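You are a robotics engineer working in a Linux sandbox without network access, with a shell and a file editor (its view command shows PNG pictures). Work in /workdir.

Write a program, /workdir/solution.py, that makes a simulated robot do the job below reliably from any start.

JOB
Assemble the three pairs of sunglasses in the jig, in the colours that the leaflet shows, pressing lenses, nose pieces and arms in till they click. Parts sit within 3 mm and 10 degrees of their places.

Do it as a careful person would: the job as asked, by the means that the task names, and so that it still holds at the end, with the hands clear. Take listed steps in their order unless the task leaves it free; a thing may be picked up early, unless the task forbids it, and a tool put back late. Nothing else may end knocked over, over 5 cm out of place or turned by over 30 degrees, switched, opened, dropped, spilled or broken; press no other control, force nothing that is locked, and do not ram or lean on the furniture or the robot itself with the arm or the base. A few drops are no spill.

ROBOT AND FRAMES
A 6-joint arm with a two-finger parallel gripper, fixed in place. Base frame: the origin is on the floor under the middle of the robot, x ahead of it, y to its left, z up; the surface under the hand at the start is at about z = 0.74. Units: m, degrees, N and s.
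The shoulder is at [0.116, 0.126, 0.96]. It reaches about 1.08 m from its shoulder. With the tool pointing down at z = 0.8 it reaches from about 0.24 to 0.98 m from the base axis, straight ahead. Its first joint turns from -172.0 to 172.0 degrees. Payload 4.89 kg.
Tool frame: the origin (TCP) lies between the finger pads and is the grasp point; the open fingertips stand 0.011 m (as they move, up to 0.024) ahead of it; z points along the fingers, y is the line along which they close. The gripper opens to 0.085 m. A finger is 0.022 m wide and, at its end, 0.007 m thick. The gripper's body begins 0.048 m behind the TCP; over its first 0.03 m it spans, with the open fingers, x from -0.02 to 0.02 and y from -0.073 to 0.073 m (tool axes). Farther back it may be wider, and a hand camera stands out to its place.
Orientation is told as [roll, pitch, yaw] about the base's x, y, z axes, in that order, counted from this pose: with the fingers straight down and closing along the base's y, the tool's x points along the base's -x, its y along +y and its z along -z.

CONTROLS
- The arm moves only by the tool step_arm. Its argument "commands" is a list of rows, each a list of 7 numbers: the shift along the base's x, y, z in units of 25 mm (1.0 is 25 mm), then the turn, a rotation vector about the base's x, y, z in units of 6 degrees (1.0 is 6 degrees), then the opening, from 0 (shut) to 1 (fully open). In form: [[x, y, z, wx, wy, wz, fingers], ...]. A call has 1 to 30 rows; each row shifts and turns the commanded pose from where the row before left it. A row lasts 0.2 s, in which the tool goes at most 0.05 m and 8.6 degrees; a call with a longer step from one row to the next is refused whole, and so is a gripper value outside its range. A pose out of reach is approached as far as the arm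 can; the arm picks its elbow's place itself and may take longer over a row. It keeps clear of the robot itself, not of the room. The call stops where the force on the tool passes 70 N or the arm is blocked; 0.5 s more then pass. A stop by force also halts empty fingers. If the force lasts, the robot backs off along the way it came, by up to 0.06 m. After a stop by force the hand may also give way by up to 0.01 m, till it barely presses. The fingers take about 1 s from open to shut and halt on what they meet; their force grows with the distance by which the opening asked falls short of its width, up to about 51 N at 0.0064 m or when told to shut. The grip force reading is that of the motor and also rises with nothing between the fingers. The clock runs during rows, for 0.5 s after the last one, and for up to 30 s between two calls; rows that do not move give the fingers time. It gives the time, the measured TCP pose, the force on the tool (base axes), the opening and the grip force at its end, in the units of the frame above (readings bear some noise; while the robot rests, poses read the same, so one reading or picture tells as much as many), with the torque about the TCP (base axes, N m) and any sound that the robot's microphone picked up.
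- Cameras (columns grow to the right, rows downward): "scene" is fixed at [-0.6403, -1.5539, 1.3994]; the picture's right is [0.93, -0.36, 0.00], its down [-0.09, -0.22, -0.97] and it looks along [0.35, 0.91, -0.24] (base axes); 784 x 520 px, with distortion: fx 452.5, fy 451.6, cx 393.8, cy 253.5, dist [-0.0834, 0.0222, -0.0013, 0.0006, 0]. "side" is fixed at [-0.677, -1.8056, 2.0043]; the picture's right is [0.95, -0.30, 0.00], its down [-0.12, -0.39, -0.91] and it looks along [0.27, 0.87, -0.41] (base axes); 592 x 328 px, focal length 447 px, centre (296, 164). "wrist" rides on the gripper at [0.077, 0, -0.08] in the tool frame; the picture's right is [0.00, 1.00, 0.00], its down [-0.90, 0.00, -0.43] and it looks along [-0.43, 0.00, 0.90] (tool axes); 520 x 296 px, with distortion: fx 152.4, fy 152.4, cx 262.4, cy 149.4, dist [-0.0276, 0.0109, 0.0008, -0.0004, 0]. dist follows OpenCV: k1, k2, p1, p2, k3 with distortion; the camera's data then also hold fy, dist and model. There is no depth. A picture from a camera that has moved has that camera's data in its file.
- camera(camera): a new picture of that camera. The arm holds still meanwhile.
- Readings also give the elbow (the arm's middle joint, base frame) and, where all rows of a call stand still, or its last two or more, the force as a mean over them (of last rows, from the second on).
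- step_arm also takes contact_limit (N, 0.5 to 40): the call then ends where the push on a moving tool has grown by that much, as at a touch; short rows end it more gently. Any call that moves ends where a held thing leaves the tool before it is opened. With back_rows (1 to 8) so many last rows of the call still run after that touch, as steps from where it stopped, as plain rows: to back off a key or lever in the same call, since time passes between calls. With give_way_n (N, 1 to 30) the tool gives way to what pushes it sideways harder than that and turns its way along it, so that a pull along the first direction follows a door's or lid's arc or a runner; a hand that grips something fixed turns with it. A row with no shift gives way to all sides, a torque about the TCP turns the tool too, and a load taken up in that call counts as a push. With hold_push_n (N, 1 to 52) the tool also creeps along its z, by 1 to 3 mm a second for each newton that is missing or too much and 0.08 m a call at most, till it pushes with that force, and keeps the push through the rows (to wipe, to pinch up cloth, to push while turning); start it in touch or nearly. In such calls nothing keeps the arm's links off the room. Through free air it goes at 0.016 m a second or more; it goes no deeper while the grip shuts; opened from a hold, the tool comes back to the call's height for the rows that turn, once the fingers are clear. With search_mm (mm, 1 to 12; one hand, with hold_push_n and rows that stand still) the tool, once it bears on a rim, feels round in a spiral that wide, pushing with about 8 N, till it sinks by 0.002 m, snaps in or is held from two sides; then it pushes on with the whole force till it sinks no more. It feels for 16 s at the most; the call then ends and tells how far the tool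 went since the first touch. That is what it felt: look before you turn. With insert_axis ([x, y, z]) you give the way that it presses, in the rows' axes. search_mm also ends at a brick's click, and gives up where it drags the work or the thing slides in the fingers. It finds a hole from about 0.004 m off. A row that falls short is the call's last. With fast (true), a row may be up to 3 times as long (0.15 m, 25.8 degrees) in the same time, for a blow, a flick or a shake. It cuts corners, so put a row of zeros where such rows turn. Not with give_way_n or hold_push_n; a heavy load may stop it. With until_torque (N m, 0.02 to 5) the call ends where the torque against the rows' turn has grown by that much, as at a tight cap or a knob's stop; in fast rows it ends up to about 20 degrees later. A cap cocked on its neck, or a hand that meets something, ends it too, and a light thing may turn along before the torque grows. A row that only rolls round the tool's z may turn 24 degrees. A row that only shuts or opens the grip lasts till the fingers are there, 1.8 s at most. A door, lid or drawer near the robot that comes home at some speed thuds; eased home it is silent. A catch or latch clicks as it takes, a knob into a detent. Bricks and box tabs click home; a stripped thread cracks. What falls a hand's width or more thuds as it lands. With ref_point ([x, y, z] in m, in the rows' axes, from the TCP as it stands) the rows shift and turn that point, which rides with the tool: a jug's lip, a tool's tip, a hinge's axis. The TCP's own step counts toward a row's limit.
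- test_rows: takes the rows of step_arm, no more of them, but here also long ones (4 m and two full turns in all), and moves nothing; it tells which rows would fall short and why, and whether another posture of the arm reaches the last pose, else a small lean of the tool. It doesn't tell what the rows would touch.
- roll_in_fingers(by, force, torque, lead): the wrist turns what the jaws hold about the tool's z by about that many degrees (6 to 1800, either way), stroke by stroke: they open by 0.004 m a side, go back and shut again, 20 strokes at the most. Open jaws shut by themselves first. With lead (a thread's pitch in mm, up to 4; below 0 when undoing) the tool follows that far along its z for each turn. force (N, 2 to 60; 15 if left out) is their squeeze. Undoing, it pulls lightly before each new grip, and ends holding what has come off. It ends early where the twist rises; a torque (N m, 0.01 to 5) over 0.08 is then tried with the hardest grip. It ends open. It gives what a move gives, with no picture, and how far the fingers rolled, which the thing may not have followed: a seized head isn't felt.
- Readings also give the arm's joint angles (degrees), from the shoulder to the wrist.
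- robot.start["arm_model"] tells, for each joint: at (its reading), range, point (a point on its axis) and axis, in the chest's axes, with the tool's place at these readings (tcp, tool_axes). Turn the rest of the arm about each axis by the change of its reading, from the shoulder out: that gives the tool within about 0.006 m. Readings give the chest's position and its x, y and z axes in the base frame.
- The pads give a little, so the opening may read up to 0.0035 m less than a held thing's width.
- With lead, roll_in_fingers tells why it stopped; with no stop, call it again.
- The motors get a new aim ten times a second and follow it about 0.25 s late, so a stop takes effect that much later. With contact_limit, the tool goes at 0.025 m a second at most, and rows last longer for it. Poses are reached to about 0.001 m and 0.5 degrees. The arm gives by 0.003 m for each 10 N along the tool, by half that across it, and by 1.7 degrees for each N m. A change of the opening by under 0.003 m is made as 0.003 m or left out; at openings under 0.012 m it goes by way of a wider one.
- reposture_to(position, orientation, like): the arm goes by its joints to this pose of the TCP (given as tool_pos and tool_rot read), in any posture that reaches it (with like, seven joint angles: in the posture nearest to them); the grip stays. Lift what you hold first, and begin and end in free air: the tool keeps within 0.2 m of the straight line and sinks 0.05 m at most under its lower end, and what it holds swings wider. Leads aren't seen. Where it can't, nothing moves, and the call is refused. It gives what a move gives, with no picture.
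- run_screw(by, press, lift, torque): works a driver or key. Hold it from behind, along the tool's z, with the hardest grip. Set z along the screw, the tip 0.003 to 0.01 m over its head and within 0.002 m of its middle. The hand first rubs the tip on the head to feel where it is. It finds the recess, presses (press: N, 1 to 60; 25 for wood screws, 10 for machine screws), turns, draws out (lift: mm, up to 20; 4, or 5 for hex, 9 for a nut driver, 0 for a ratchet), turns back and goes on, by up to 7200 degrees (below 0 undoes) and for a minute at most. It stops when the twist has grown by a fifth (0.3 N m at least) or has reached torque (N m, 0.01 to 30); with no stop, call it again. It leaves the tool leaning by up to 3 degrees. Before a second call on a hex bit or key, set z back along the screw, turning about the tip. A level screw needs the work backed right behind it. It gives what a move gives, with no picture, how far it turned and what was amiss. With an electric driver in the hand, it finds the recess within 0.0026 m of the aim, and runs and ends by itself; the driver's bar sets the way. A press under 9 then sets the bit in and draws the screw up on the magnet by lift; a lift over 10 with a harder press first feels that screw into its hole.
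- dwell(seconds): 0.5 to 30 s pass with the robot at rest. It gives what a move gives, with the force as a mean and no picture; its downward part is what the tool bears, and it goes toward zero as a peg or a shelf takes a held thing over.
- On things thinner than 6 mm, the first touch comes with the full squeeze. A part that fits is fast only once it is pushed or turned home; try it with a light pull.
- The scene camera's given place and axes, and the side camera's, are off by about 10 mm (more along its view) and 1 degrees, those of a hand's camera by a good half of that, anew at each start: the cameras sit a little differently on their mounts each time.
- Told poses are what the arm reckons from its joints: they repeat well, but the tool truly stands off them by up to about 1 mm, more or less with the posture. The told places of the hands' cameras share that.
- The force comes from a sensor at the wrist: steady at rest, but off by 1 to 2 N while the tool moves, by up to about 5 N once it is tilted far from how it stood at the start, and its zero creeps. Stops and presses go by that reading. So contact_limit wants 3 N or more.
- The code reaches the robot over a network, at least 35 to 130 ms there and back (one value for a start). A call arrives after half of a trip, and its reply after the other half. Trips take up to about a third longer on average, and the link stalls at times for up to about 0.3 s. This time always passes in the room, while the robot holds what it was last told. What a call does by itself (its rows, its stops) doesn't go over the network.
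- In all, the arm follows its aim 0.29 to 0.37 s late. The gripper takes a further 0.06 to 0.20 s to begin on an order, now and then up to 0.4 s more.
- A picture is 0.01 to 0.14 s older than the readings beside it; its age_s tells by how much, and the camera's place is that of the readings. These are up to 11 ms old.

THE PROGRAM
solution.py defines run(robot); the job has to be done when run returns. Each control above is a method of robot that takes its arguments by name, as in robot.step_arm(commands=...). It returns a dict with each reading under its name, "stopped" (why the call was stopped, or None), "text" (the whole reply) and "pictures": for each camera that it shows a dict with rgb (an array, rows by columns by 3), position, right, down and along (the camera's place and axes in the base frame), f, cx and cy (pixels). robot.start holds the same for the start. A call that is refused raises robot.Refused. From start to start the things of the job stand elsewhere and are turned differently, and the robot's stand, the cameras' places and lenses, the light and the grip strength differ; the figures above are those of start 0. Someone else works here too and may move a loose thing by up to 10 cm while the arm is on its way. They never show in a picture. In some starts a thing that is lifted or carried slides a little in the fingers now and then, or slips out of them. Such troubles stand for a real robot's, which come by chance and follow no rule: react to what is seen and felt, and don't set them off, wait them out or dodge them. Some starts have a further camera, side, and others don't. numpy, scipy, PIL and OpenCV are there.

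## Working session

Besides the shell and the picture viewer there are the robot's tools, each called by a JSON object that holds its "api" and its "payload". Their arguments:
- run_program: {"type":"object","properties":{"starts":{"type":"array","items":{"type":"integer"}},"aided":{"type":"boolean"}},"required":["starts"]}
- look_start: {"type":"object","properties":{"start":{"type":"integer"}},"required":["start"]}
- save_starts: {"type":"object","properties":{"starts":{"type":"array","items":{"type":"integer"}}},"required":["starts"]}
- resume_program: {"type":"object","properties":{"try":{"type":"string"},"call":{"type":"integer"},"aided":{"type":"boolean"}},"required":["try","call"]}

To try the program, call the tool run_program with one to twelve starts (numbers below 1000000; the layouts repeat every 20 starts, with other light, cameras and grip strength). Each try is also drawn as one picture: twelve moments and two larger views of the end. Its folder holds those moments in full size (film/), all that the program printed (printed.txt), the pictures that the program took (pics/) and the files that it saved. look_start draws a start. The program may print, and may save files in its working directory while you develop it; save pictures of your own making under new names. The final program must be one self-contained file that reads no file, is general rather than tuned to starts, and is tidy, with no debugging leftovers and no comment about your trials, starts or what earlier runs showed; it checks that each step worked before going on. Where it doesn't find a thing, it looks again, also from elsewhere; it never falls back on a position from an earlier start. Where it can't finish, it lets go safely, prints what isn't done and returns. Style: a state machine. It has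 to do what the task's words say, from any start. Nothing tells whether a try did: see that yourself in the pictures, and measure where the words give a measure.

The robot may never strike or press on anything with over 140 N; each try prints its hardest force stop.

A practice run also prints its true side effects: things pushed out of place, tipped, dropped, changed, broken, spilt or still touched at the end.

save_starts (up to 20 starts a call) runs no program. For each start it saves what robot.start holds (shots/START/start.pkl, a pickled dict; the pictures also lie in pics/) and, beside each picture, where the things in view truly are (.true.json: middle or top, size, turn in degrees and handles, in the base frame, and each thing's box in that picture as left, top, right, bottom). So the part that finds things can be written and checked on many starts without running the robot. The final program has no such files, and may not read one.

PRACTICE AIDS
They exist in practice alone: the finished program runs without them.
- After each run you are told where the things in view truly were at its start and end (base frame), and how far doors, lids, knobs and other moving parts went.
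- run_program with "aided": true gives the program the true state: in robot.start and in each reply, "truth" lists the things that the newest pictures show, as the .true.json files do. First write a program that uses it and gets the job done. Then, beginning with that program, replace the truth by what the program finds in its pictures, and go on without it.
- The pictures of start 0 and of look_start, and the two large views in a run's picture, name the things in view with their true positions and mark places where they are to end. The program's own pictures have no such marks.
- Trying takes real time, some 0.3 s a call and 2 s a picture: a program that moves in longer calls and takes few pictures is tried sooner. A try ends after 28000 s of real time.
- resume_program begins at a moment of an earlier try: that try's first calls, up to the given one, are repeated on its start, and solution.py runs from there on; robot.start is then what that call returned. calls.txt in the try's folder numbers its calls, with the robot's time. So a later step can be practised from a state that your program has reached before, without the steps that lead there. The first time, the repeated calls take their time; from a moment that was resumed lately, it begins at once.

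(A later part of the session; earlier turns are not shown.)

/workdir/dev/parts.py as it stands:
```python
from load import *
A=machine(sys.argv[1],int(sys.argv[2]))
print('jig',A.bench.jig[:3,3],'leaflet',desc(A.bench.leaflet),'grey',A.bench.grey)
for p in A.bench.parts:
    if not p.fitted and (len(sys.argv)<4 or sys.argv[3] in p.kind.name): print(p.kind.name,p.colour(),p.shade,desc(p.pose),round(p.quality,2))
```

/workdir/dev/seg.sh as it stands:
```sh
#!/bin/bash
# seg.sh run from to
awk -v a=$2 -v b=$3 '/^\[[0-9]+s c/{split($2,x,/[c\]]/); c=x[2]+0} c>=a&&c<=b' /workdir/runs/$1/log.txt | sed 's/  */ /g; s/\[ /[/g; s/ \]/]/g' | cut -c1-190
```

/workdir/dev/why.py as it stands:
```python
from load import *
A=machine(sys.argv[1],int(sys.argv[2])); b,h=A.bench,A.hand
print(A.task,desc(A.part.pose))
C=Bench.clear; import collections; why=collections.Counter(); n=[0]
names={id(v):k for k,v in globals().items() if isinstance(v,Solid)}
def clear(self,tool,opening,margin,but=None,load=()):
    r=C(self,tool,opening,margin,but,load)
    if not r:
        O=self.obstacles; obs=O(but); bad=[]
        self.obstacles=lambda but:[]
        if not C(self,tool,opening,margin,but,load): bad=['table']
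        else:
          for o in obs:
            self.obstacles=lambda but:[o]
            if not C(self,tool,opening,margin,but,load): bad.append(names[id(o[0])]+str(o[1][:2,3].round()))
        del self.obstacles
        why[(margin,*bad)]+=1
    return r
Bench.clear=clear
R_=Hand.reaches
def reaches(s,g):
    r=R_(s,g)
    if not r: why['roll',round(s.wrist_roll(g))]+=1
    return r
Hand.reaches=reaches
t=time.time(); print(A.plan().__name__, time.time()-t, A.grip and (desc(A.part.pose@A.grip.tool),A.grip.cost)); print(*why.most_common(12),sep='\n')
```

```bash
cd /workdir && dev/seg.sh 029_start4 500 540 | grep -v "fit\|feel" | head -24; dev/seg.sh 029_start4 1040 1190 | grep -B1 "q0\." | grep -v "^--" | head -24; echo; dev/seg.sh 029_start7 573 670 | grep -v "fit\|feel" | head -50;
```

```text
[730s c507] check green lens of pair 3
[730s c507] choose green lens of pair 3
[730s c507] locate brown lens of pair 2
 look #141 lens [689.9 -264.8 763.] 24
 SETBACK it is no longer where it was
[743s c516] recover brown lens of pair 2
[746s c518] choose brown lens of pair 2
[746s c518] search brown lens of pair 2
 look #143 lens [689.9 -264.8 763.] 130 
 brown [4.8 2.7 0.7] q0.98 [689.3 -264.7 763.] y87.5 t0.0 | true-est [0.7 -0.3 0.] y-92.0 t0
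 look #146 lens [689.3 -264.7 763.] 24
 look #147 lens [624.2 -209.9 739.7] 130 
 brown [5. 3.1 1.7] q0.70 [690.4 -256.5 760.] y-98.3 t24.0 | true-est [-0.4 -8.5 3.] y-92.0 t0
 look #150 lens [690.4 -256.5 760.] 24
 look #152 lens [598.3 -305.2 761.7] 130 
 brown [5.6 3.4 1.6] q0.92 [689.9 -264.7 763.] y87.4 t0.0 | true-est [0.1 -0.3 0.] y-92.0 t0
 look #155 lens [689.9 -264.7 763.] 24
 look #157 lens [598.3 -305.2 761.7] 130
 look #159 lens [598.3 -305.2 761.7] 130 
 brown [4.5 2.5 0.7] q0.89 [689.9 -265. 763.] y87.2 t0.0 | true-est [0.1 -0. 0.] y-92.0 t0
 look #162 lens [689.9 -265. 763.] 24
 look #163 lens [794.2 -210.4 739.7] 130 
 brown [6.3 3.7 1.5] q0.86 [689.1 -264.3 763.] y87.8 t0.0 | true-est [0.9 -0.7 0.] y-92.0 t0 
 green [2.5 3.3 3.7] q0.59 [871.7 -158.5 741.] y0.7 t0.0 | true-est [-181.7 -106.5 22.] y-92.0 t0 
 look #313 lens [689.9 -264.8 763.] 130 
 blue [2. 4.8 10.1] q0.96 [689.9 -343.9 763.] y93.7 t0.0 | true-est [0.1 -0.1 0.] y-86.0 t0 
 brown [5.1 2.8 0.7] q0.94 [689.8 -264.7 763.] y87.8 t0.0 | true-est [0.2 -0.3 0.] y-92.0 t0
 look #316 lens [689.9 -343.9 763.] 24 
 blue [2.2 4.1 8.] q0.95 [690. -343.6 763.] y93.4 t0.0 | true-est [0. -0.4 0.] y-86.0 t0
 look #319 lens [689.8 -264.7 763.] 24 
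 brown [5.1 2.8 0.7] q0.92 [689.6 -264.4 763.] y87.5 t0.0 | true-est [0.4 -0.6 0.] y-92.0 t0
 look #322 lens [624.2 -209.9 739.7] 130 
 green [2.6 4.9 2.8] q0.96 [543.6 -267.9 755.9] y83.7 t21.5 | true-est [0.4 -0.1 0.1] y-95.0 t23
 look #325 lens [543.6 -267.9 755.9] 24 
 green [1.5 3.5 1.7] q0.87 [544.2 -267.4 756.] y84.8 t21.8 | true-est [-0.2 -0.6 0.] y-95.0 t23
 look #328 lens [689.6 -264.4 763.] 24 
 brown [4.8 2.7 0.8] q0.94 [689.4 -264.5 763.] y87.6 t0.0 | true-est [0.6 -0.5 0.] y-92.0 t0
[1558s c1102] pick brown lens of pair 2
 fit pick lens #329 q0.94 [689.4 -264.5 763.] y87.4 t0.0 d[-0. -0. 0.] r[0. 0. -0.3] | true-est [0.6 -0.5 0.] y-92.0 t0
[1574s c1109] align brown lens of pair 2
 fit sight_held lens #330 q0.84 [604.1 -104.2 768.5] y90.3 t0.2 d[0. -0.5 -0.] r[0. 0. -0.] | true-est [-0.1 0.2 0.5] y-90.0 t0
 fit sight_held lens #330 q0.83 [603.9 -104.2 768.5] y90.3 t0.8 d[-0.3 -0.6 -0.] r[0.6 0. 0.1] | true-est [0.1 0.2 0.5] y-90.0 t0
 fit align frame #330 q0.58 [604.3 -69.5 750.4] y-90.0 t0.0 d[-0.2 0.1 0.] r[0. 0. 0.1] | true-est [-0.3 -0.5 0.1] y-90.0 t0
 look #334 lens [690. -343.6 763.] 24 
 blue [1.4 4. 8.8] q0.92 [689.9 -343.5 763.] y93.9 t0.0 | true-est [0.1 -0.5 0.] y-86.0 t0
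[1626s c1150] pick blue lens of pair 1
 fit pick lens #335 q0.95 [689.9 -343.7 763.] y93.7 t0.0 d[0. -0.2 0.] r[0. 0. -0.2] | true-est [0.1 -0.3 0.] y-86.0 t0
[1638s c1157] align blue lens of pair 1

[846s c573] check brown lens of pair 2
[846s c573] choose brown lens of pair 2
[846s c573] locate brown lens of pair 2
 look #151 lens [712.7 -214.9 757.4] 24
 SETBACK it is no longer where it was
[858s c582] recover brown lens of pair 2
[861s c584] choose brown lens of pair 2
[861s c584] search brown lens of pair 2
 look #153 lens [712.7 -214.9 757.4] 130 
 brown [5. 2.8 0.7] q0.90 [712. -215.3 756.] y-90.3 t34.0 | true-est [1. 0.3 2.] y-90.0 t26
 look #156 lens [712. -215.3 756.] 24 
 brown [4.7 2.6 0.7] q0.81 [712.4 -214.7 757.9] y92.8 t25.6 | true-est [0.6 -0.3 0.1] y-90.0 t26
[881s c599] choose brown lens of pair 2
[881s c599] locate brown lens of pair 2
 look #159 lens [712.4 -214.7 757.9] 24
 SETBACK it is no longer where it was
[895s c608] recover brown lens of pair 2
[898s c610] choose brown lens of pair 2
[898s c610] search brown lens of pair 2
 look #161 lens [712.4 -214.7 757.9] 130 
 brown [5. 2.8 0.7] q0.91 [712. -215.2 756.8] y-89.9 t34.0 | true-est [1. 0.2 1.2] y-90.0 t26
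 look #164 lens [712. -215.2 756.8] 24 
 brown [5. 2.8 0.7] q0.77 [712.4 -214.8 757.9] y92.5 t25.6 | true-est [0.6 -0.2 0.1] y-90.0 t26
[920s c625] choose brown lens of pair 2
[920s c625] locate brown lens of pair 2
 look #167 lens [712.4 -214.8 757.9] 24
 SETBACK it is no longer where it was
[931s c634] recover brown lens of pair 2
[934s c636] choose brown lens of pair 2
[934s c636] search brown lens of pair 2
 look #169 lens [712.4 -214.8 757.9] 130
 look #170 lens [675.1 -159.8 739.6] 130 
 brown [4.6 2.6 0.7] q0.80 [712.7 -214.5 756.] y-81.5 t34.0 | true-est [0.3 -0.5 2.] y-90.0 t26 
 green [2.9 2.7 1.9] q0.72 [737.9 -271. 759.9] y-148.3 t24.0 | true-est [-24.9 56. -1.9] y-90.0 t26
 look #173 lens [712.7 -214.5 756.] 24 
 brown [4.6 2.6 0.7] q0.83 [712.3 -214.9 757.4] y93.5 t24.4 | true-est [0.7 -0.1 0.6] y-90.0 t26
 look #176 lens [737.9 -271. 759.9] 24
[970s c663] choose brown lens of pair 2
[970s c663] locate brown lens of pair 2
 look #179 lens [712.3 -214.9 757.4] 24 
 brown [4.6 2.6 0.7] q0.81 [712.5 -214.9 757.4] y93.2 t24.4 | true-est [0.5 -0.1 0.6] y-90.0 t26
```

```bash
cd /workdir && dev/seg.sh 029_start1 1003 1125 | grep -v "fit " | head -60; python dev/parts.py 029_start1 1092 nose; python dev/why.py 029_start1 1092;  dev/seg.sh 029_start6 1041 1060; dev/seg.sh 029_start6 1178 1200;  python dev/why.py 029_start6 1048
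```

```text
[1493s c1003] choose nose piece of pair 2
[1493s c1003] search nose piece of pair 2
 look #262 nose piece [760.2 -70.2 740.2] 130 
 [9.4 9.5 9.4] q0.82 [866.4 -115.3 765.9] y175.3 t52.5 | true-est [-20.4 37.3 -2.7] y-89.0 t0 
 [9. 8.9 9.] q0.76 [742.2 -69.8 752.7] y-104.8 t7.3 | true-est [0.1 0.1 0.7] y-104.0 t11
 look #265 nose piece [863.4 -108.6 762.7] 24
 look #268 nose piece [735.3 -68.2 756.4] 24 
 [4.6 4.3 4.2] q0.81 [742.4 -69.6 753.1] y-105.1 t7.3 | true-est [-0.1 -0.1 0.2] y-104.0 t11
[1527s c1027] choose nose piece of pair 2
[1527s c1027] locate nose piece of pair 2
 look #271 nose piece [735.4 -68. 756.8] 24 
 [4.6 4.3 4.2] q0.87 [742.5 -69.4 753.2] y-103.9 t7.4 | true-est [-0.1 -0.2 0.2] y-104.0 t11
[1543s c1036] plan nose piece of pair 2
 grip [-0. -18.6 27.5] y90.0 t22.0 12.4 17.4 34.4 False False take [721. -65.6 778.3] y-13.5 t28.9
[1543s c1036] pick nose piece of pair 2
 feel False [723. -66.7 778.1] y-13.5 t28.9 [-0.3 0. 0.8] miss [-30.6 2.1 1.9]
 grip 0.0 -> 12.5 43.6N [723. -66.6 778.2] y-13.4 t29.0 [-0.2 0.4 0.9]
[1559s c1043] gauge nose piece of pair 2
[1559s c1043] set_aside nose piece of pair 2
 feel True [765.5 149.1 767.8] y0.3 t22.2 [-0.1 0.3 0.8] miss [17.6 219.4 -14.8]
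[1569s c1048] choose nose piece of pair 2
[1569s c1048] locate nose piece of pair 2
 look #275 nose piece [775.3 150.2 744.7] 24 
 [4.6 4.3 4.2] q0.83 [781.9 149.4 740.1] y-89.2 t0.1 | true-est [0. -0.3 0.4] y-89.0 t0
[1581s c1057] plan nose piece of pair 2
 grip [-0. -4. 27.] y90.0 t0.0 12.4 23.4 2.8 True False take [778. 149.4 767.1] y0.8 t0.1
[1581s c1057] pick nose piece of pair 2
 feel False [778.8 149.9 766.6] y0.7 t0.1 [0.6 0.5 0.7] miss [13.8 220.2 -12.6]
 grip 0.0 -> 12.5 42.8N [778.8 149.9 766.6] y0.7 t0.1 [0.5 0.5 0.7]
[1595s c1064] gauge nose piece of pair 2
[1595s c1065] align nose piece of pair 2
[1599s c1069] set_in nose piece of pair 2
 feel True [761.9 -69.9 782.8] y-0.2 t0.2 [0.6 1. 1.7] miss [0.3 0.2 1.]
 push (5, 12) None [762.1 -70. 782.8] y-0.2 t0.2 peak [-0.8 1.5 7.4] miss [0.5 0.1 1.] 
 !! heard: snap [761.8 -70.1 781.5] y-0.2 t0.4 [-0.6 1.3 22.] 12.5
 push (54.0, 6) None [761.9 -70.2 781.5] y-0.2 t0.2 peak [-0.6 1.3 22.] miss [0.3 -0.1 -0.3] 
[1617s c1085] check nose piece of pair 2
[1617s c1085] choose nose piece of pair 2
[1617s c1085] locate nose piece of pair 1
 look #281 nose piece [1099.3 -267.8 752.1] 24 
 [4.4 5.6 4.4] q0.76 [1094. -271.8 747.7] y88.9 t80.1 
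[1626s c1094] plan nose piece of pair 1
[1626s c1094] put_off nose piece of pair 1
[1626s c1094] choose nose piece of pair 1
[1626s c1094] locate nose piece of pair 1
 look #284 nose piece [1099.2 -267.5 752.1] 24 
 [8.3 8.2 7.4] q0.75 [1074.9 -264.1 757.6] y79.3 t84.9 
[1634s c1103] plan nose piece of pair 1
[1634s c1103] put_off nose piece of pair 1
[1634s c1103] choose nose piece of pair 1
[1634s c1103] locate nose piece of pair 1
 look #287 nose piece [1079.8 -260.4 752.3] 24
 SETBACK it is no longer where it was
[1645s c1112] recover nose piece of pair 1
[1648s c1114] choose nose piece of pair 1
[1648s c1114] search nose piece of pair 1
 look #289 nose piece [1079.8 -260.4 752.3] 130 
 [6.6 6.7 6.4] q0.74 [1127.2 -253.3 746.] y-87.7 t89.9 
 look #292 nose piece [1120.7 -258. 746.7] 24
 look #293 nose piece [1065.4 -209.7 740.2] 130 
[1506s c1041] choose green lens of pair 3
[1506s c1041] locate green lens of pair 3
 look #302 lens [738. -82.8 748.] 24 
 green [2. 3.7 2.2] q0.63 [738.1 -82.9 748.] y167.0 t16.1 | true-est [-0.1 -0.1 1.] y165.0 t19
[1518s c1050] plan green lens of pair 3
[1518s c1050] put_off green lens of pair 3
[1518s c1050] choose green lens of pair 3
[1518s c1050] locate green lens of pair 3
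 look #305 lens [738.1 -82.9 748.] 24 
 green [2.5 3.8 2.4] q0.58 [737.8 -82.9 748.] y162.6 t16.1 | true-est [0.2 -0.1 1.] y165.0 t19
[1534s c1059] plan green lens of pair 3
[1534s c1059] put_off green lens of pair 3
[1534s c1059] choose green lens of pair 3
[1534s c1059] locate green lens of pair 3
 look #308 lens [737.8 -82.9 748.] 24 
 green [2.8 4.6 2.9] q0.70 [737.7 -82.6 748.9] y165.6 t18.0 | true-est [0.3 -0.4 0.1] y165.0 t19
[1721s c1178] choose green lens of pair 3
[1721s c1178] locate green lens of pair 3
 look #347 lens [606.5 -398.7 763.1] 24 
 green [2. 3.4 1.7] q0.77 [606.7 -398.7 763.1] y95.3 t37.9 | true-est [0.3 -0.3 -0.1] y-100.0 t36
[1734s c1187] plan green lens of pair 3
 grip [7.8 -0. 18.6] y180.0 t30.0 38.0 42.5 11.0 False False take [615.7 -399.9 781.1] y-84.7 t26.1
[1734s c1187] pick green lens of pair 3
 fit pick lens #348 q0.77 [606.9 -399.1 763.1] y95.1 t37.9 d[0.1 -0.5 0.] r[-0. -0. -0.2] | true-est [0.1 0.1 -0.1] y-100.0 t36
 feel False [616.4 -401.4 781.5] y-84.6 t26.1 [2.5 0.7 2.] miss [-84.1 -248.8 5.9]
 grip 34.0 -> 38.0 17.6N [616.4 -401.3 781.5] y-84.6 t26.1 [2.7 0.8 1.9]
[1748s c1194] gauge green lens of pair 3
[1748s c1194] set_aside green lens of pair 3
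 feel True [515.4 -380.9 784.1] y-89.7 t29.8 [0.4 1. 1.5] miss [-174.7 -234. 10.5]
[1759s c1200] choose green lens of pair 3
[1759s c1200] locate green lens of pair 3
 look #351 lens [514.1 -387.6 763.1] 24 
 green [1.8 3.3 2.] q0.73 [515.1 -388.1 763.1] y86.2 t0.0 | true-est [-0.1 0.1 -0.1] y-93.0 t0Traceback (most recent call last):
  File "/workdir/dev/parts.py", line 2, in <module>
    A=machine(sys.argv[1],int(sys.argv[2]))
  File "/workdir/dev/load.py", line 51, in machine
    d=[d for d in states(run) if d['call']==call][-1]
      ~~~~~~~~~~~~~~~~~~~~~~~~~~~~~~~~~~~~~~~~~~~^^^^
IndexError: list index out of range
Traceback (most recent call last):
  File "/workdir/dev/why.py", line 2, in <module>
    A=machine(sys.argv[1],int(sys.argv[2])); b,h=A.bench,A.hand
  File "/workdir/dev/load.py", line 51, in machine
    d=[d for d in states(run) if d['call']==call][-1]
      ~~~~~~~~~~~~~~~~~~~~~~~~~~~~~~~~~~~~~~~~~~~^^^^
IndexError: list index out of range
Traceback (most recent call last):
  File "/workdir/dev/why.py", line 2, in <module>
    A=machine(sys.argv[1],int(sys.argv[2])); b,h=A.bench,A.hand
  File "/workdir/dev/load.py", line 51, in machine
    d=[d for d in states(run) if d['call']==call][-1]
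      ~~~~~~~~~~~~~~~~~~~~~~~~~~~~~~~~~~~~~~~~~~~^^^^
IndexError: list index out of range
```

```bash
cd /workdir; ls; wc -l src/*.py dev/*.py; cat src/00_head.py src/10_shapes.py
```

```text
dev
lay.py
pics
runs
shots
solution.py
src
start0
v
   105 src/00_head.py
   160 src/10_shapes.py
   260 src/20_vision.py
    60 src/25_fixtures.py
    35 src/27_leaflet.py
   137 src/30_hand.py
   280 src/40_kinds.py
   199 src/50_bench.py
   460 src/60_machine.py
    17 dev/brief.py
    40 dev/cal0.py
    27 dev/cal1.py
     7 dev/crop.py
   120 dev/dbg.py
    20 dev/drop.py
   202 dev/e1.py
     7 dev/ed.py
    16 dev/lay.py
    65 dev/load.py
    24 dev/looks.py
    11 dev/mont.py
     5 dev/parts.py
    18 dev/rect.py
    35 dev/refine.py
     5 dev/show.py
    18 dev/t.py
    20 dev/t1.py
    32 dev/t2.py
    26 dev/t3.py
    10 dev/t4.py
    25 dev/t5.py
    14 dev/t6.py
     7 dev/t7.py
     9 dev/t8.py
    19 dev/t9.py
    26 dev/why.py
    32 dev/x1.py
     4 dev/x2.py
    47 dev/x3.py
     6 dev/x4.py
    62 dev/xlib.py
  2672 total
"""Assembles three pairs of sunglasses in a jig, in the colours that the leaflet shows.

Lengths are in millimetres, angles in degrees and forces in newtons. A pose is a 4 x 4 matrix
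in the robot's base frame. Everything is found with the wrist camera, by fitting the outlines
of simple solids to the edges in its pictures. The state machine is the class Assembly.
"""
import contextlib
import copy
import functools
import itertools
import re
from dataclasses import dataclass

import cv2
import numpy as np
from scipy import ndimage
from scipy.optimize import linprog
from scipy.spatial.distance import cdist
from scipy.spatial.transform import Rotation


class Setback(Exception):
    """A step did not work out; the state machine decides how to go on."""


class NoRoom(Setback):
    """A move was not begun, as the hand would not get through."""


# ---------------------------------------------------------------- poses

def shift(x=0.0, y=0.0, z=0.0):
    pose = np.eye(4)
    pose[:3, 3] = x, y, z
    return pose


def turn(x=0.0, y=0.0, z=0.0):
    """The turn by a rotation vector."""
    pose = np.eye(4)
    pose[:3, :3] = cv2.Rodrigues(np.radians([x, y, z]))[0]
    return pose


def moved(pose, change):
    """The pose shifted and turned by six numbers, in its own axes."""
    return pose @ shift(*change[:3]) @ turn(*change[3:6])


def inverse(pose):
    return np.linalg.inv(pose)


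def apply(pose, points):
    return np.asarray(points, float) @ pose[:3, :3].T + pose[:3, 3]


def place_of(pose):
    return pose[:3, 3].copy()


def placed(pose, place):
    """The same orientation at another place."""
    return shift(*(place - pose[:3, 3])) @ pose


def at_height(pose, z):
    return shift(z=z - pose[2, 3]) @ pose


def yaw_of(pose):
    return np.degrees(np.arctan2(-pose[0, 1], pose[1, 1]))


def tilt_of(pose):
    return np.degrees(np.arccos(min(1.0, abs(pose[2, 2]))))


def levelled(pose):
    return shift(*pose[:3, 3]) @ turn(z=yaw_of(pose))


def turn_between(start, end):
    """The rotation vector, in base axes, that leads from one orientation to the other."""
    return Rotation.from_matrix(end[:3, :3] @ start[:3, :3].T).as_rotvec(degrees=True)


def apart(one, other):
    """The level distance between two poses."""
    return np.linalg.norm(one[:2, 3] - other[:2, 3])


def wrapped(angle, period=360.0):
    return (angle + period / 2) % period - period / 2


def unit(vectors):
    return vectors / (np.linalg.norm(vectors, axis=-1, keepdims=True) + 1e-9)


def downward(x, y, z, yaw=0.0, pitch=0.0):
    """A tool pose with the fingers down; a negative pitch swings them away from the camera."""
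    return shift(x, y, z) @ turn(z=yaw) @ turn(y=180 + pitch)


# ---------------------------------------------------------------- shapes of the parts

def rectangle(x0, x1, y0, y1):
    return np.array([[x0, y0], [x1, y0], [x1, y1], [x0, y1]], float)


def oval(half_x, half_y, x=0.0, y=0.0, power=2.0):
    angle = np.linspace(0, 2 * np.pi, 72, endpoint=False)
    cos, sin = np.cos(angle), np.sin(angle)
    radius = (abs(cos / half_x) ** power + abs(sin / half_y) ** power) ** (-1 / power)
    return np.c_[x + radius * cos, y + radius * sin]


def along_outline(outline, spacing):
    """Evenly spaced points on a closed outline, and its direction at each."""
    sides = np.roll(outline, -1, axis=0) - outline
    ends = np.cumsum(np.linalg.norm(sides, axis=1))
    way = np.arange(spacing / 2, ends[-1], spacing)
    side = np.searchsorted(ends, way)
    direction = unit(sides)[side]
    return outline[side] + sides[side] - direction * (ends[side] - way)[:, None], direction


class Solid:
    """A part made of upright prisms that stand on z = floor.

    Each layer is (outline, height). Later layers replace earlier ones, so height 0 cuts a hole.
    With crisp_top, the edges of the top face show even where they lie before the part itself.
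    """

    RAY_STEPS = np.r_[np.arange(0.1, 2, 0.2), np.arange(2, 8, 0.6), np.arange(8, 40, 1.5)]

    def __init__(self, layers, spacing, floor=0.0, cell=0.1, crisp_top=False):
        corners = np.vstack([outline for outline, _ in layers])
        self.origin, self.cell, self.floor = corners.min(0) - 1, cell, floor
        self.radius = np.linalg.norm(corners, axis=1).max()
        self.face = floor + layers[0][1]
        self.middle = np.r_[corners.min(0) + corners.max(0), floor + self.face] / 2
        columns, rows = ((corners.max(0) + 1 - self.origin) / cell).astype(int)
        self.heights = np.zeros((rows, columns), np.float32)
        for outline, height in layers:
            cells = np.round((outline - self.origin) / cell).astype(np.int32)
            cv2.fillPoly(self.heights, [cells], float(height))
        points, directions = [], []
        for outline, _ in layers:
            xy, direction = along_outline(outline, spacing)
            across = direction[:, ::-1] * [3 * cell, -3 * cell]
            low, high = np.sort([self.height_at(xy + across), self.height_at(xy - across)], axis=0)
            for level in (low, high):
                points.append(np.c_[xy, floor + level][high > low])
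                directions.append(np.c_[direction, 0 * level][high > low])
        self.points, self.directions = np.vstack(points), np.vstack(directions)
        self.crisp = crisp_top & (self.points[:, 2] > self.points[:, 2].max() - 0.1)
        every = int(spacing / cell)
        inner = ndimage.minimum_filter(self.heights, int(1.6 / cell))[::every, ::every]
        self.body = np.c_[self.origin + np.argwhere(inner)[:, ::-1] * every * cell,
                          floor + inner[inner > 0] / 2]

    def beyond(self, y):
        """The same solid, with only the edges beyond a y showing."""
        part, kept = copy.copy(self), self.points[:, 1] > y
        part.points, part.directions = self.points[kept], self.directions[kept]
        part.crisp = self.crisp[kept]
        return part

    def height_at(self, xy):
        cells = np.round((xy - self.origin) / self.cell).astype(int)
        rows, columns = self.heights.shape
        return self.heights[cells[..., 1].clip(0, rows - 1), cells[..., 0].clip(0, columns - 1)]

    def contains(self, points):
        level = points[..., 2] - self.floor
        return (level > 0) & (level < self.height_at(points[..., :2]))

    def blocks(self, starts, rays):
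        """Whether each ray, leaving its start, runs through the solid."""
        return self.contains(starts[:, None] + rays[:, None] * self.RAY_STEPS[:, None]).any(1)

    def edges_from(self, eye):
        """The edge points, with their directions, that stand out as seen from the eye."""
        rays = unit(eye - self.points)
        across = unit(np.cross(rays, self.directions)) * 3 * self.cell
        one, other = (self.blocks(side, rays) | self.blocks(side, -rays)
                      for side in (self.points + across, self.points - across))
        shown = (one != other) | (self.crisp & (rays[:, 2] > 0.3))
        return self.points[shown], self.directions[shown]

    @functools.cache
    def plan(self, roll):
        """Its edges as seen from above, around its middle, when it is rolled about its y."""
        points, directions = self.edges_from(apply(turn(y=-roll), [0, 0, 1e5]))
        return apply(turn(y=roll), points - self.middle), apply(turn(y=roll), directions)


class Edge:
    """A single straight edge, which can be fitted like a solid."""

    def __init__(self, start, end):
        self.points = np.linspace(start, end, 7)

    def edges_from(self, eye):
        return self.points, unit(np.gradient(self.points, axis=0))


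SIDES = (-1, 1)
TABLE_ABOUT = 740.0
LENS_POWER = 3.0            # lenses and rims are superellipses
LENS_LONG, LENS_SHORT = 50.0, 38.0
LENS_EDGE, LENS_UNDER, LENS_OVER = 1.3, 1.3, 1.4    # edge thickness; faces from its middle
RIM_X, RIM_TOP, LEDGE_TOP, LENS_SEAT = 34.0, 4.5, 1.8, 3.6
PEG_Y, PEG_TOP, PEG_WIDTH = 10.0, 10.5, 4.0
SOCKET_X, SOCKET_Y, SOCKET_TOP, SOCKET_FLOOR = 67.0, 8.0, 12.9, 4.3
NOSE_WIDTH, NOSE_HIGH = 12.4, 9.0
ARM_THICK, ARM_LONG = 4.0, 136.5
PLATE_TOP, BOARD_TOP, POST_TOP, RACK_TOP, SLOT_FLOOR = 10.0, 8.0, 22.0, 40.0, 5.0

# A frame lies on its front; x runs from lens to lens, y towards the brow.
FRAME = Solid([(rectangle(-9, 9, 5, 15), RIM_TOP), (oval(2, 2, 0, PEG_Y), PEG_TOP)]
              + [layer for side in SIDES for layer in (
                  (oval(29.5, 23.5, side * RIM_X, power=LENS_POWER), RIM_TOP),
                  (oval(25.5, 19.5, side * RIM_X, power=LENS_POWER), LEDGE_TOP),
                  (oval(22.6, 16.6, side * RIM_X, power=LENS_POWER), 0),
                  (rectangle(-5, 5, -7, 7) + [side * SOCKET_X, SOCKET_Y], SOCKET_TOP))], 2.0)
LENS = Solid([(oval(LENS_LONG / 2, LENS_SHORT / 2, power=LENS_POWER), LENS_EDGE)], 1.5,
             floor=-LENS_EDGE / 2)
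# A nose piece's origin lies under its hole; its pads point along -y.
NOSE = Solid([(oval(5.7, 5.7), NOSE_HIGH), (oval(2.3, 2.3), 0)]
             + [(rectangle(side * 4.15, side * 6.2, -19, -4), NOSE_HIGH) for side in SIDES],
             0.8, crisp_top=True)
# An arm's origin is the end of its tenon; y runs along it and its hook bends towards x.
ARM = Solid([(np.array([[4, 0], [4, 8.5], [6, 8.5], [3.6, 100.6], [12.7, 122.8], [22.6, ARM_LONG],
                        [15.6, ARM_LONG], [3.5, 122.8], [-3.6, 100.6], [-6, 8.5], [-4, 8.5],
                        [-4, 0]]), ARM_THICK)], 1.5, floor=-ARM_THICK / 2)
RACKED_ARM = ARM.beyond(RACK_TOP)
SHOULDERS = [Edge((side * 6, 8.5, -0.6), (side * 6, 8.5, 0.6)) for side in SIDES]
UPRIGHT = turn(z=-90) @ turn(x=90)      # stands an arm up, its hook towards -y

# The fixtures' origins lie on the table, under their middles; x runs along them.
PLATE = Solid([(rectangle(-124, 124, -89, 89), PLATE_TOP)], 4.0, cell=0.4)
NESTS = [shift(x, 0, PLATE_TOP) @ turn(z=-90) for x in (-85, 0, 85)]
LOCATORS = Solid([(outline + nest[:2, 3], height)
                  for nest in NESTS for side in SIDES
                  for chamfer, height in ((0, 1.7), (2, 3.8))
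                  for outline in (rectangle(24.2 + chamfer, 29.4, side * 26, side * 42),
                                  rectangle(-24.2 - chamfer, -29.4, side * 26, side * 42),
                                  rectangle(0, 16, side * (72.4 + chamfer), side * 77.6))],
                 2.0, floor=PLATE_TOP)
BOARD = Solid([(rectangle(-114, 114, -69.5, 69.5), BOARD_TOP)], 4.0, cell=0.4)
POST = Solid([(oval(12, 12), POST_TOP)], 1.5, floor=-POST_TOP)
POST_ROWS = (32.5, -32.5)
POSTS = [shift(x, y, POST_TOP) for y in POST_ROWS for x in (-85, 0, 85)]
RACK = Solid([(rectangle(-115.3, 115.3, -16.1, 16.1), RACK_TOP)], 4.0, cell=0.4)
FULL_RACK = Solid([(rectangle(-128, 128, -8, 8), SLOT_FLOOR + ARM_LONG)], 4.0, cell=0.4)
SLOTS = [shift(x, 0, SLOT_FLOOR) @ turn(z=yaw) @ UPRIGHT
         for x in range(-100, 101, 40) for yaw in (0, 180)]

# The leaflet's origin is its middle; x runs up the page and y to the reader's left.
LEAFLET = Solid([(rectangle(-147, 147, -210, 210), 0.5)], 6.0, floor=-0.5, cell=0.5, crisp_top=True)
STAND = Solid([(rectangle(-152, 150, -212, 212), 150)], 6.0, floor=-147, cell=0.5)
ON_STAND = shift(z=5.5) @ turn(y=-60) @ shift(x=147)
```

```bash
cd /workdir; cat src/20_vision.py
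```

```text
# ---------------------------------------------------------------- pictures

def fingertip_reach(opening):
    """How far the fingertips stand ahead of the TCP."""
    return np.interp(opening, [0, 12, 20, 35, 38, 50, 60, 85],
                     [23.9, 24.2, 24.0, 23.0, 22.6, 20.8, 18.7, 10.8])


def hand_boxes(opening):
    """The gripper as boxes (x0, x1, y0, y1, z0, z1) in the tool frame."""
    inner, tip = opening / 2, fingertip_reach(opening)
    half = [(-11, 11, inner, inner + 7.3, tip - 38, tip),
            (-8, 8, inner + 7, inner + 13, tip - 38, tip - 5.5),
            (-14, 14, inner + 2, inner + 24, tip - 62, tip - 32),
            (-18, 18, inner + 2, inner + 34, -48, tip - 44),
            (-20, 20, 0, 73, -75, -46)]
    return [(x0, x1, side * y0, side * y1, z0, z1)
            for x0, x1, y0, y1, z0, z1 in half for side in SIDES]


def box_corners(boxes):
    ends = np.array(list(itertools.product((0, 1), repeat=3)))
    return np.reshape(boxes, (-1, 3, 2))[:, range(3), ends]


class View:
    """A picture of the wrist camera and the pose from which it was taken."""

    def __init__(self, picture, tool, opening, correction):
        self.rgb = np.asarray(picture["rgb"], np.float32)
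        self.focal = np.array([picture["f"], picture.get("fy", picture["f"])])
        self.centre = np.array([picture["cx"], picture["cy"]])
        self.distortion = np.array(picture.get("dist", np.zeros(5)), float)
        self.told = shift(*np.array(picture["position"]) * 1000)
        axes = np.array([picture["right"], picture["down"], picture["along"]]).T
        self.told[:3, :3] = Rotation.from_matrix(axes).as_matrix()
        self.tool, self.opening = tool, opening
        self.correct(correction)

    def correct(self, correction):
        """Sets the camera's true pose, and marks the pixels that the gripper leaves free."""
        self.pose = self.told @ correction
        self.free = np.zeros(self.rgb.shape[:2], np.float32)
        self.free[3:-2, 2:-2] = 1
        for corners in box_corners(hand_boxes(self.opening)):
            self.cover(apply(self.tool, corners))
        return self

    def cover(self, corners):
        """Leaves out the pixels behind a convex body."""
        hull = cv2.convexHull(np.round(self.project(corners)).astype(np.int32))
        cv2.fillConvexPoly(self.free, hull, 0)
        cv2.polylines(self.free, [hull], True, 0, 3)

    def discount(self, points):
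        """Gives less weight to the pixels along edges that are known to be of something else."""
        known = np.zeros_like(self.free)
        for pixel in np.round(self.project(points)).astype(int).tolist():
            cv2.circle(known, pixel, 2, 0.5, -1)
        self.free = np.minimum(self.free, 1 - known)

    def project(self, points, camera=None):
        camera = self.pose if camera is None else camera
        local = (points - camera[:3, 3]) @ camera[:3, :3]
        depth = np.maximum(local[..., 2], 5.0)
        x, y = local[..., 0] / depth, local[..., 1] / depth
        k1, k2, p1, p2, k3 = self.distortion
        r2 = np.minimum(x * x + y * y, 5.0)
        gain = 1 + r2 * (k1 + r2 * (k2 + r2 * k3))
        bent = np.stack([x * gain + 2 * p1 * x * y + p2 * (r2 + 2 * x * x),
                         y * gain + 2 * p2 * x * y + p1 * (r2 + 2 * y * y)], -1)
        return self.centre + self.focal * bent

    def tinted(self, tint, others):
        """The same view, showing only how much of a tint each pixel has that the others lack."""
        _, sizes, axes = np.linalg.svd(unit(np.array(others)), full_matrices=False)
        own = tint - axes[sizes > 0.1].T @ axes[sizes > 0.1] @ tint
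        view = copy.copy(self)
        view.rgb = np.dstack([np.maximum(100 * self.rgb @ own / (own @ own), 0).astype(np.float32)] * 3)
        view.free = self.free * ~ndimage.binary_dilation(self.rgb.max(2) > 240, iterations=3)
        return view

    def fingertips(self):
        return self.tool @ shift(z=fingertip_reach(self.opening) - 3)

    def colours(self, pixels, interpolation=cv2.INTER_LINEAR):
        grid = pixels.astype(np.float32).reshape(-1, pixels.shape[-2], 2)
        colours = cv2.remap(self.rgb, grid, None, interpolation, borderMode=cv2.BORDER_REPLICATE)
        return colours.reshape(*pixels.shape[:-1], 3)

    def weights(self, pixels):
        rows, columns = self.free.shape
        cells = np.round(pixels).astype(int)
        return self.free[cells[..., 1].clip(0, rows - 1), cells[..., 0].clip(0, columns - 1)]

    def shows(self, pixels):
        return self.weights(pixels) > 0


# ---------------------------------------------------------------- fitting solids to edges

class Trace:
    """The picture's edges that lie next to the outline of a solid at a supposed pose."""

    STEP = 0.25

    def __init__(self, view, edges, pose, reach):
        points, directions = edges
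        pixels = view.project(apply(pose, points))
        ahead = view.project(apply(pose, points + 0.1 * directions))
        shown = view.shows(pixels)
        self.view, self.points = view, points[shown]
        self.normals = unit(ahead - pixels)[shown][:, ::-1] * [1, -1]
        self.pixels, self.strength = pixels[shown], view.weights(pixels[shown])
        if shown.any():
            self.snap_to_edges(reach)

    def snap_to_edges(self, reach):
        offsets = np.arange(-reach - 1.5, reach + 1.51, self.STEP)
        across = self.pixels[:, None] + self.normals[:, None] * offsets[:, None]
        along = self.normals[:, None, ::-1] * [0.6, -0.6]
        profile = sum(self.view.colours(across + k * along, cv2.INTER_CUBIC) for k in (-1, 0, 1)) / 3
        slope = ndimage.gaussian_filter1d(profile, 0.5 / self.STEP, axis=1, order=1) / self.STEP
        slope = np.linalg.norm(slope, axis=2)
        peaks = (slope > np.roll(slope, 1, 1)) & (slope >= np.roll(slope, -1, 1))
        appeal = np.sqrt(slope) * peaks * (abs(offsets) <= reach) / (1 + (offsets / reach) ** 2)
        each, best = np.arange(len(slope)), appeal.argmax(1).clip(1, len(offsets) - 2)
        before, top, after = (slope[each, best + k] for k in (-1, 0, 1))
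        fraction = (0.5 * (after - before) / np.maximum(2 * top - before - after, 1e-6)).clip(-1, 1)
        self.pixels = self.pixels + self.normals * (offsets[best] + fraction * self.STEP)[:, None]
        self.strength *= (appeal.max(1) > 0) * top ** 2 / (top ** 2 + 6.0 ** 2)

    def misses(self, pose, camera=None):
        """By how many pixels each point of the outline misses its edge."""
        pixels = self.view.project(apply(pose, self.points), camera)
        return ((pixels - self.pixels) * self.normals).sum(1)

    def support(self, pose):
        return self.strength / (1 + (self.misses(pose) / 0.7) ** 4)


def robust_solve(misses, strength, start, spread, scale):
    """Gauss-Newton with outliers weighted down; spread tells how far each number may be from 0."""
    values, free = start.copy(), np.flatnonzero(spread)
    prior = np.diag(1 / np.asarray(spread, float)[free] ** 2)
    first = misses(values)
    jacobian = np.array([misses(values + 0.02 * np.eye(len(values))[k]) - first
                         for k in free]).T / 0.02
    for _ in range(6):
        error = first + jacobian @ (values - start)[free]
        weighted = jacobian.T * strength / (1 + (error / scale) ** 2) ** 2
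        values[free] -= np.linalg.solve(weighted @ jacobian + prior,
                                        weighted @ error + prior @ values[free])
    return values


@dataclass
class Sighting:
    pose: np.ndarray
    quality: float          # the share of the outline that the pictures confirm


LEVEL = (20, 20, 0, 0, 0, 20)
AFLOAT = (20, 20, 20, 0, 0, 20)
LOOSE = (20, 20, 20, 30, 30, 20)
STEADY = (1, 1, 0, 0, 0, 1)
WIDE, CLOSE, FINE = (6, 4, 3, 2, 1.5), (3, 2, 1.5, 1.5), (2, 1.5)       # reaches, in pixels


def fit(solid, guess, views, spread=LEVEL, reaches=(4, 3, 2, 1.5), axes=None):
    """Moves a solid from a guessed pose until its outline lies on the edges in the views.

    spread tells how far it may shift and turn in the given axes, by default those of the base.
    """
    axes = shift(*guess[:3, 3]) if axes is None else axes
    offset, change, pose, traced = inverse(axes) @ guess, np.zeros(6), guess, None
    for reach in reaches:
        if traced is None or abs(change - traced).max() > 2:
            edges = [solid.edges_from(apply(inverse(pose), view.pose[:3, 3])) for view in views]
            traced = change
        traces = [Trace(view, shown, pose, reach) for view, shown in zip(views, edges)]

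        def misses(values):
            return np.concatenate([trace.misses(moved(axes, values) @ offset) for trace in traces])

        strength = np.concatenate([trace.strength for trace in traces])
        change = robust_solve(misses, strength, change, spread, 0.6 * reach)
        pose = moved(axes, change) @ offset
    support = np.concatenate([trace.support(pose) for trace in traces])
    expected = sum(len(points) for points, _ in edges)
    return Sighting(pose, support.sum() / max(len(support), 0.35 * expected, 1))


def edge_map(view, grid):
    """The edges on a grid of points, as complex numbers whose angle is twice their direction."""
    pixels = view.project(grid)
    plan = cv2.GaussianBlur(view.colours(pixels), (0, 0), 0.7)
    down, right = np.gradient(plan, axis=(0, 1))
    edges = ((right + 1j * down) ** 2).sum(2)
    edges *= view.weights(pixels) / (abs(edges) + 7.0 ** 2)
    return cv2.GaussianBlur(np.dstack([edges.real, edges.imag]).astype(np.float32), (0, 0), 0.7)


def search(solid, view, around, span, cell, yaws, roll=0):
    """Likely poses of a solid in the x-y plane of a pose, up to span (x, y) away from it."""
    points, directions = solid.plan(roll)
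    margin = int(np.linalg.norm(points[:, :2], axis=1).max() / cell) + 2
    xs, ys = (cell * np.arange(-(half // cell) - margin, half // cell + margin + 1) for half in span)
    grid = np.stack(np.broadcast_arrays(xs, ys[:, None], solid.face), -1)
    edges = edge_map(view, apply(around, grid))
    best_score, best_yaw = -1.0, 0.0
    for yaw in yaws:
        cells = np.round(apply(turn(z=yaw), points) / cell).astype(int) + margin
        doubled = -(apply(turn(z=yaw), directions) @ [1, 1j, 0]) ** 2 / len(cells)
        pattern = np.zeros((2 * margin + 1, 2 * margin + 1, 2), np.float32)
        np.add.at(pattern, (cells[:, 1], cells[:, 0]), np.c_[doubled.real, doubled.imag])
        score = cv2.matchTemplate(edges, pattern, cv2.TM_CCORR)
        best_yaw = np.where(score > best_score, yaw, best_yaw)
        best_score = np.maximum(score, best_score)
    peaks = (best_score == ndimage.maximum_filter(best_score, 9)) & (best_score > 0.15)
    centred = shift(*-apply(turn(y=roll), solid.middle)[:2]) @ turn(y=roll)
    return [Sighting(around @ shift(xs[column + margin], ys[row + margin])
                     @ turn(z=best_yaw[row, column]) @ centred, best_score[row, column])
            for row, column in np.argwhere(peaks)]


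def leading(sightings, count):
    """The poses of the best sightings."""
    return [seen.pose for seen in sorted(sightings, key=lambda seen: -seen.quality)[:count]]


def best_fit(solid, guesses, views, spread=LEVEL, reaches=(4, 3, 2, 1.5)):
    fits = [fit(solid, guess, views, spread, reaches) for guess in guesses]
    return max(fits, key=lambda sighting: sighting.quality, default=Sighting(np.eye(4), 0.0))


# ---------------------------------------------------------------- colours

# Red, green and blue as shares of those of the jig's grey plate.
PLASTICS = {"white": (1.05, 1.05, 0.95), "red": (0.7, 0.25, 0.23), "black": (0.24, 0.25, 0.22)}
TINTS = {"blue": (0.26, 0.53, 1.1), "brown": (0.6, 0.36, 0.17), "green": (0.27, 0.5, 0.28)}


def colour_at(points, views, percentile=35):
    """The colour that the views show at these points, leaving out glints."""
    samples = [np.full(3, 255.0)]
    for view in views:
        pixels = view.project(points)
        samples.append(view.colours(pixels)[view.shows(pixels)])
    return np.percentile(np.vstack(samples), percentile, axis=0)


def colour_gap(colour, other):
    """How unlike two colours are; hue counts for more than brightness."""
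    ratio = np.log((np.asarray(colour) + 0.03) / (np.asarray(other) + 0.03))
    return np.linalg.norm(ratio - 0.6 * ratio.mean())


def colour_name(colour, palette):
    return min(palette, key=lambda name: colour_gap(colour, palette[name]), default="")
```

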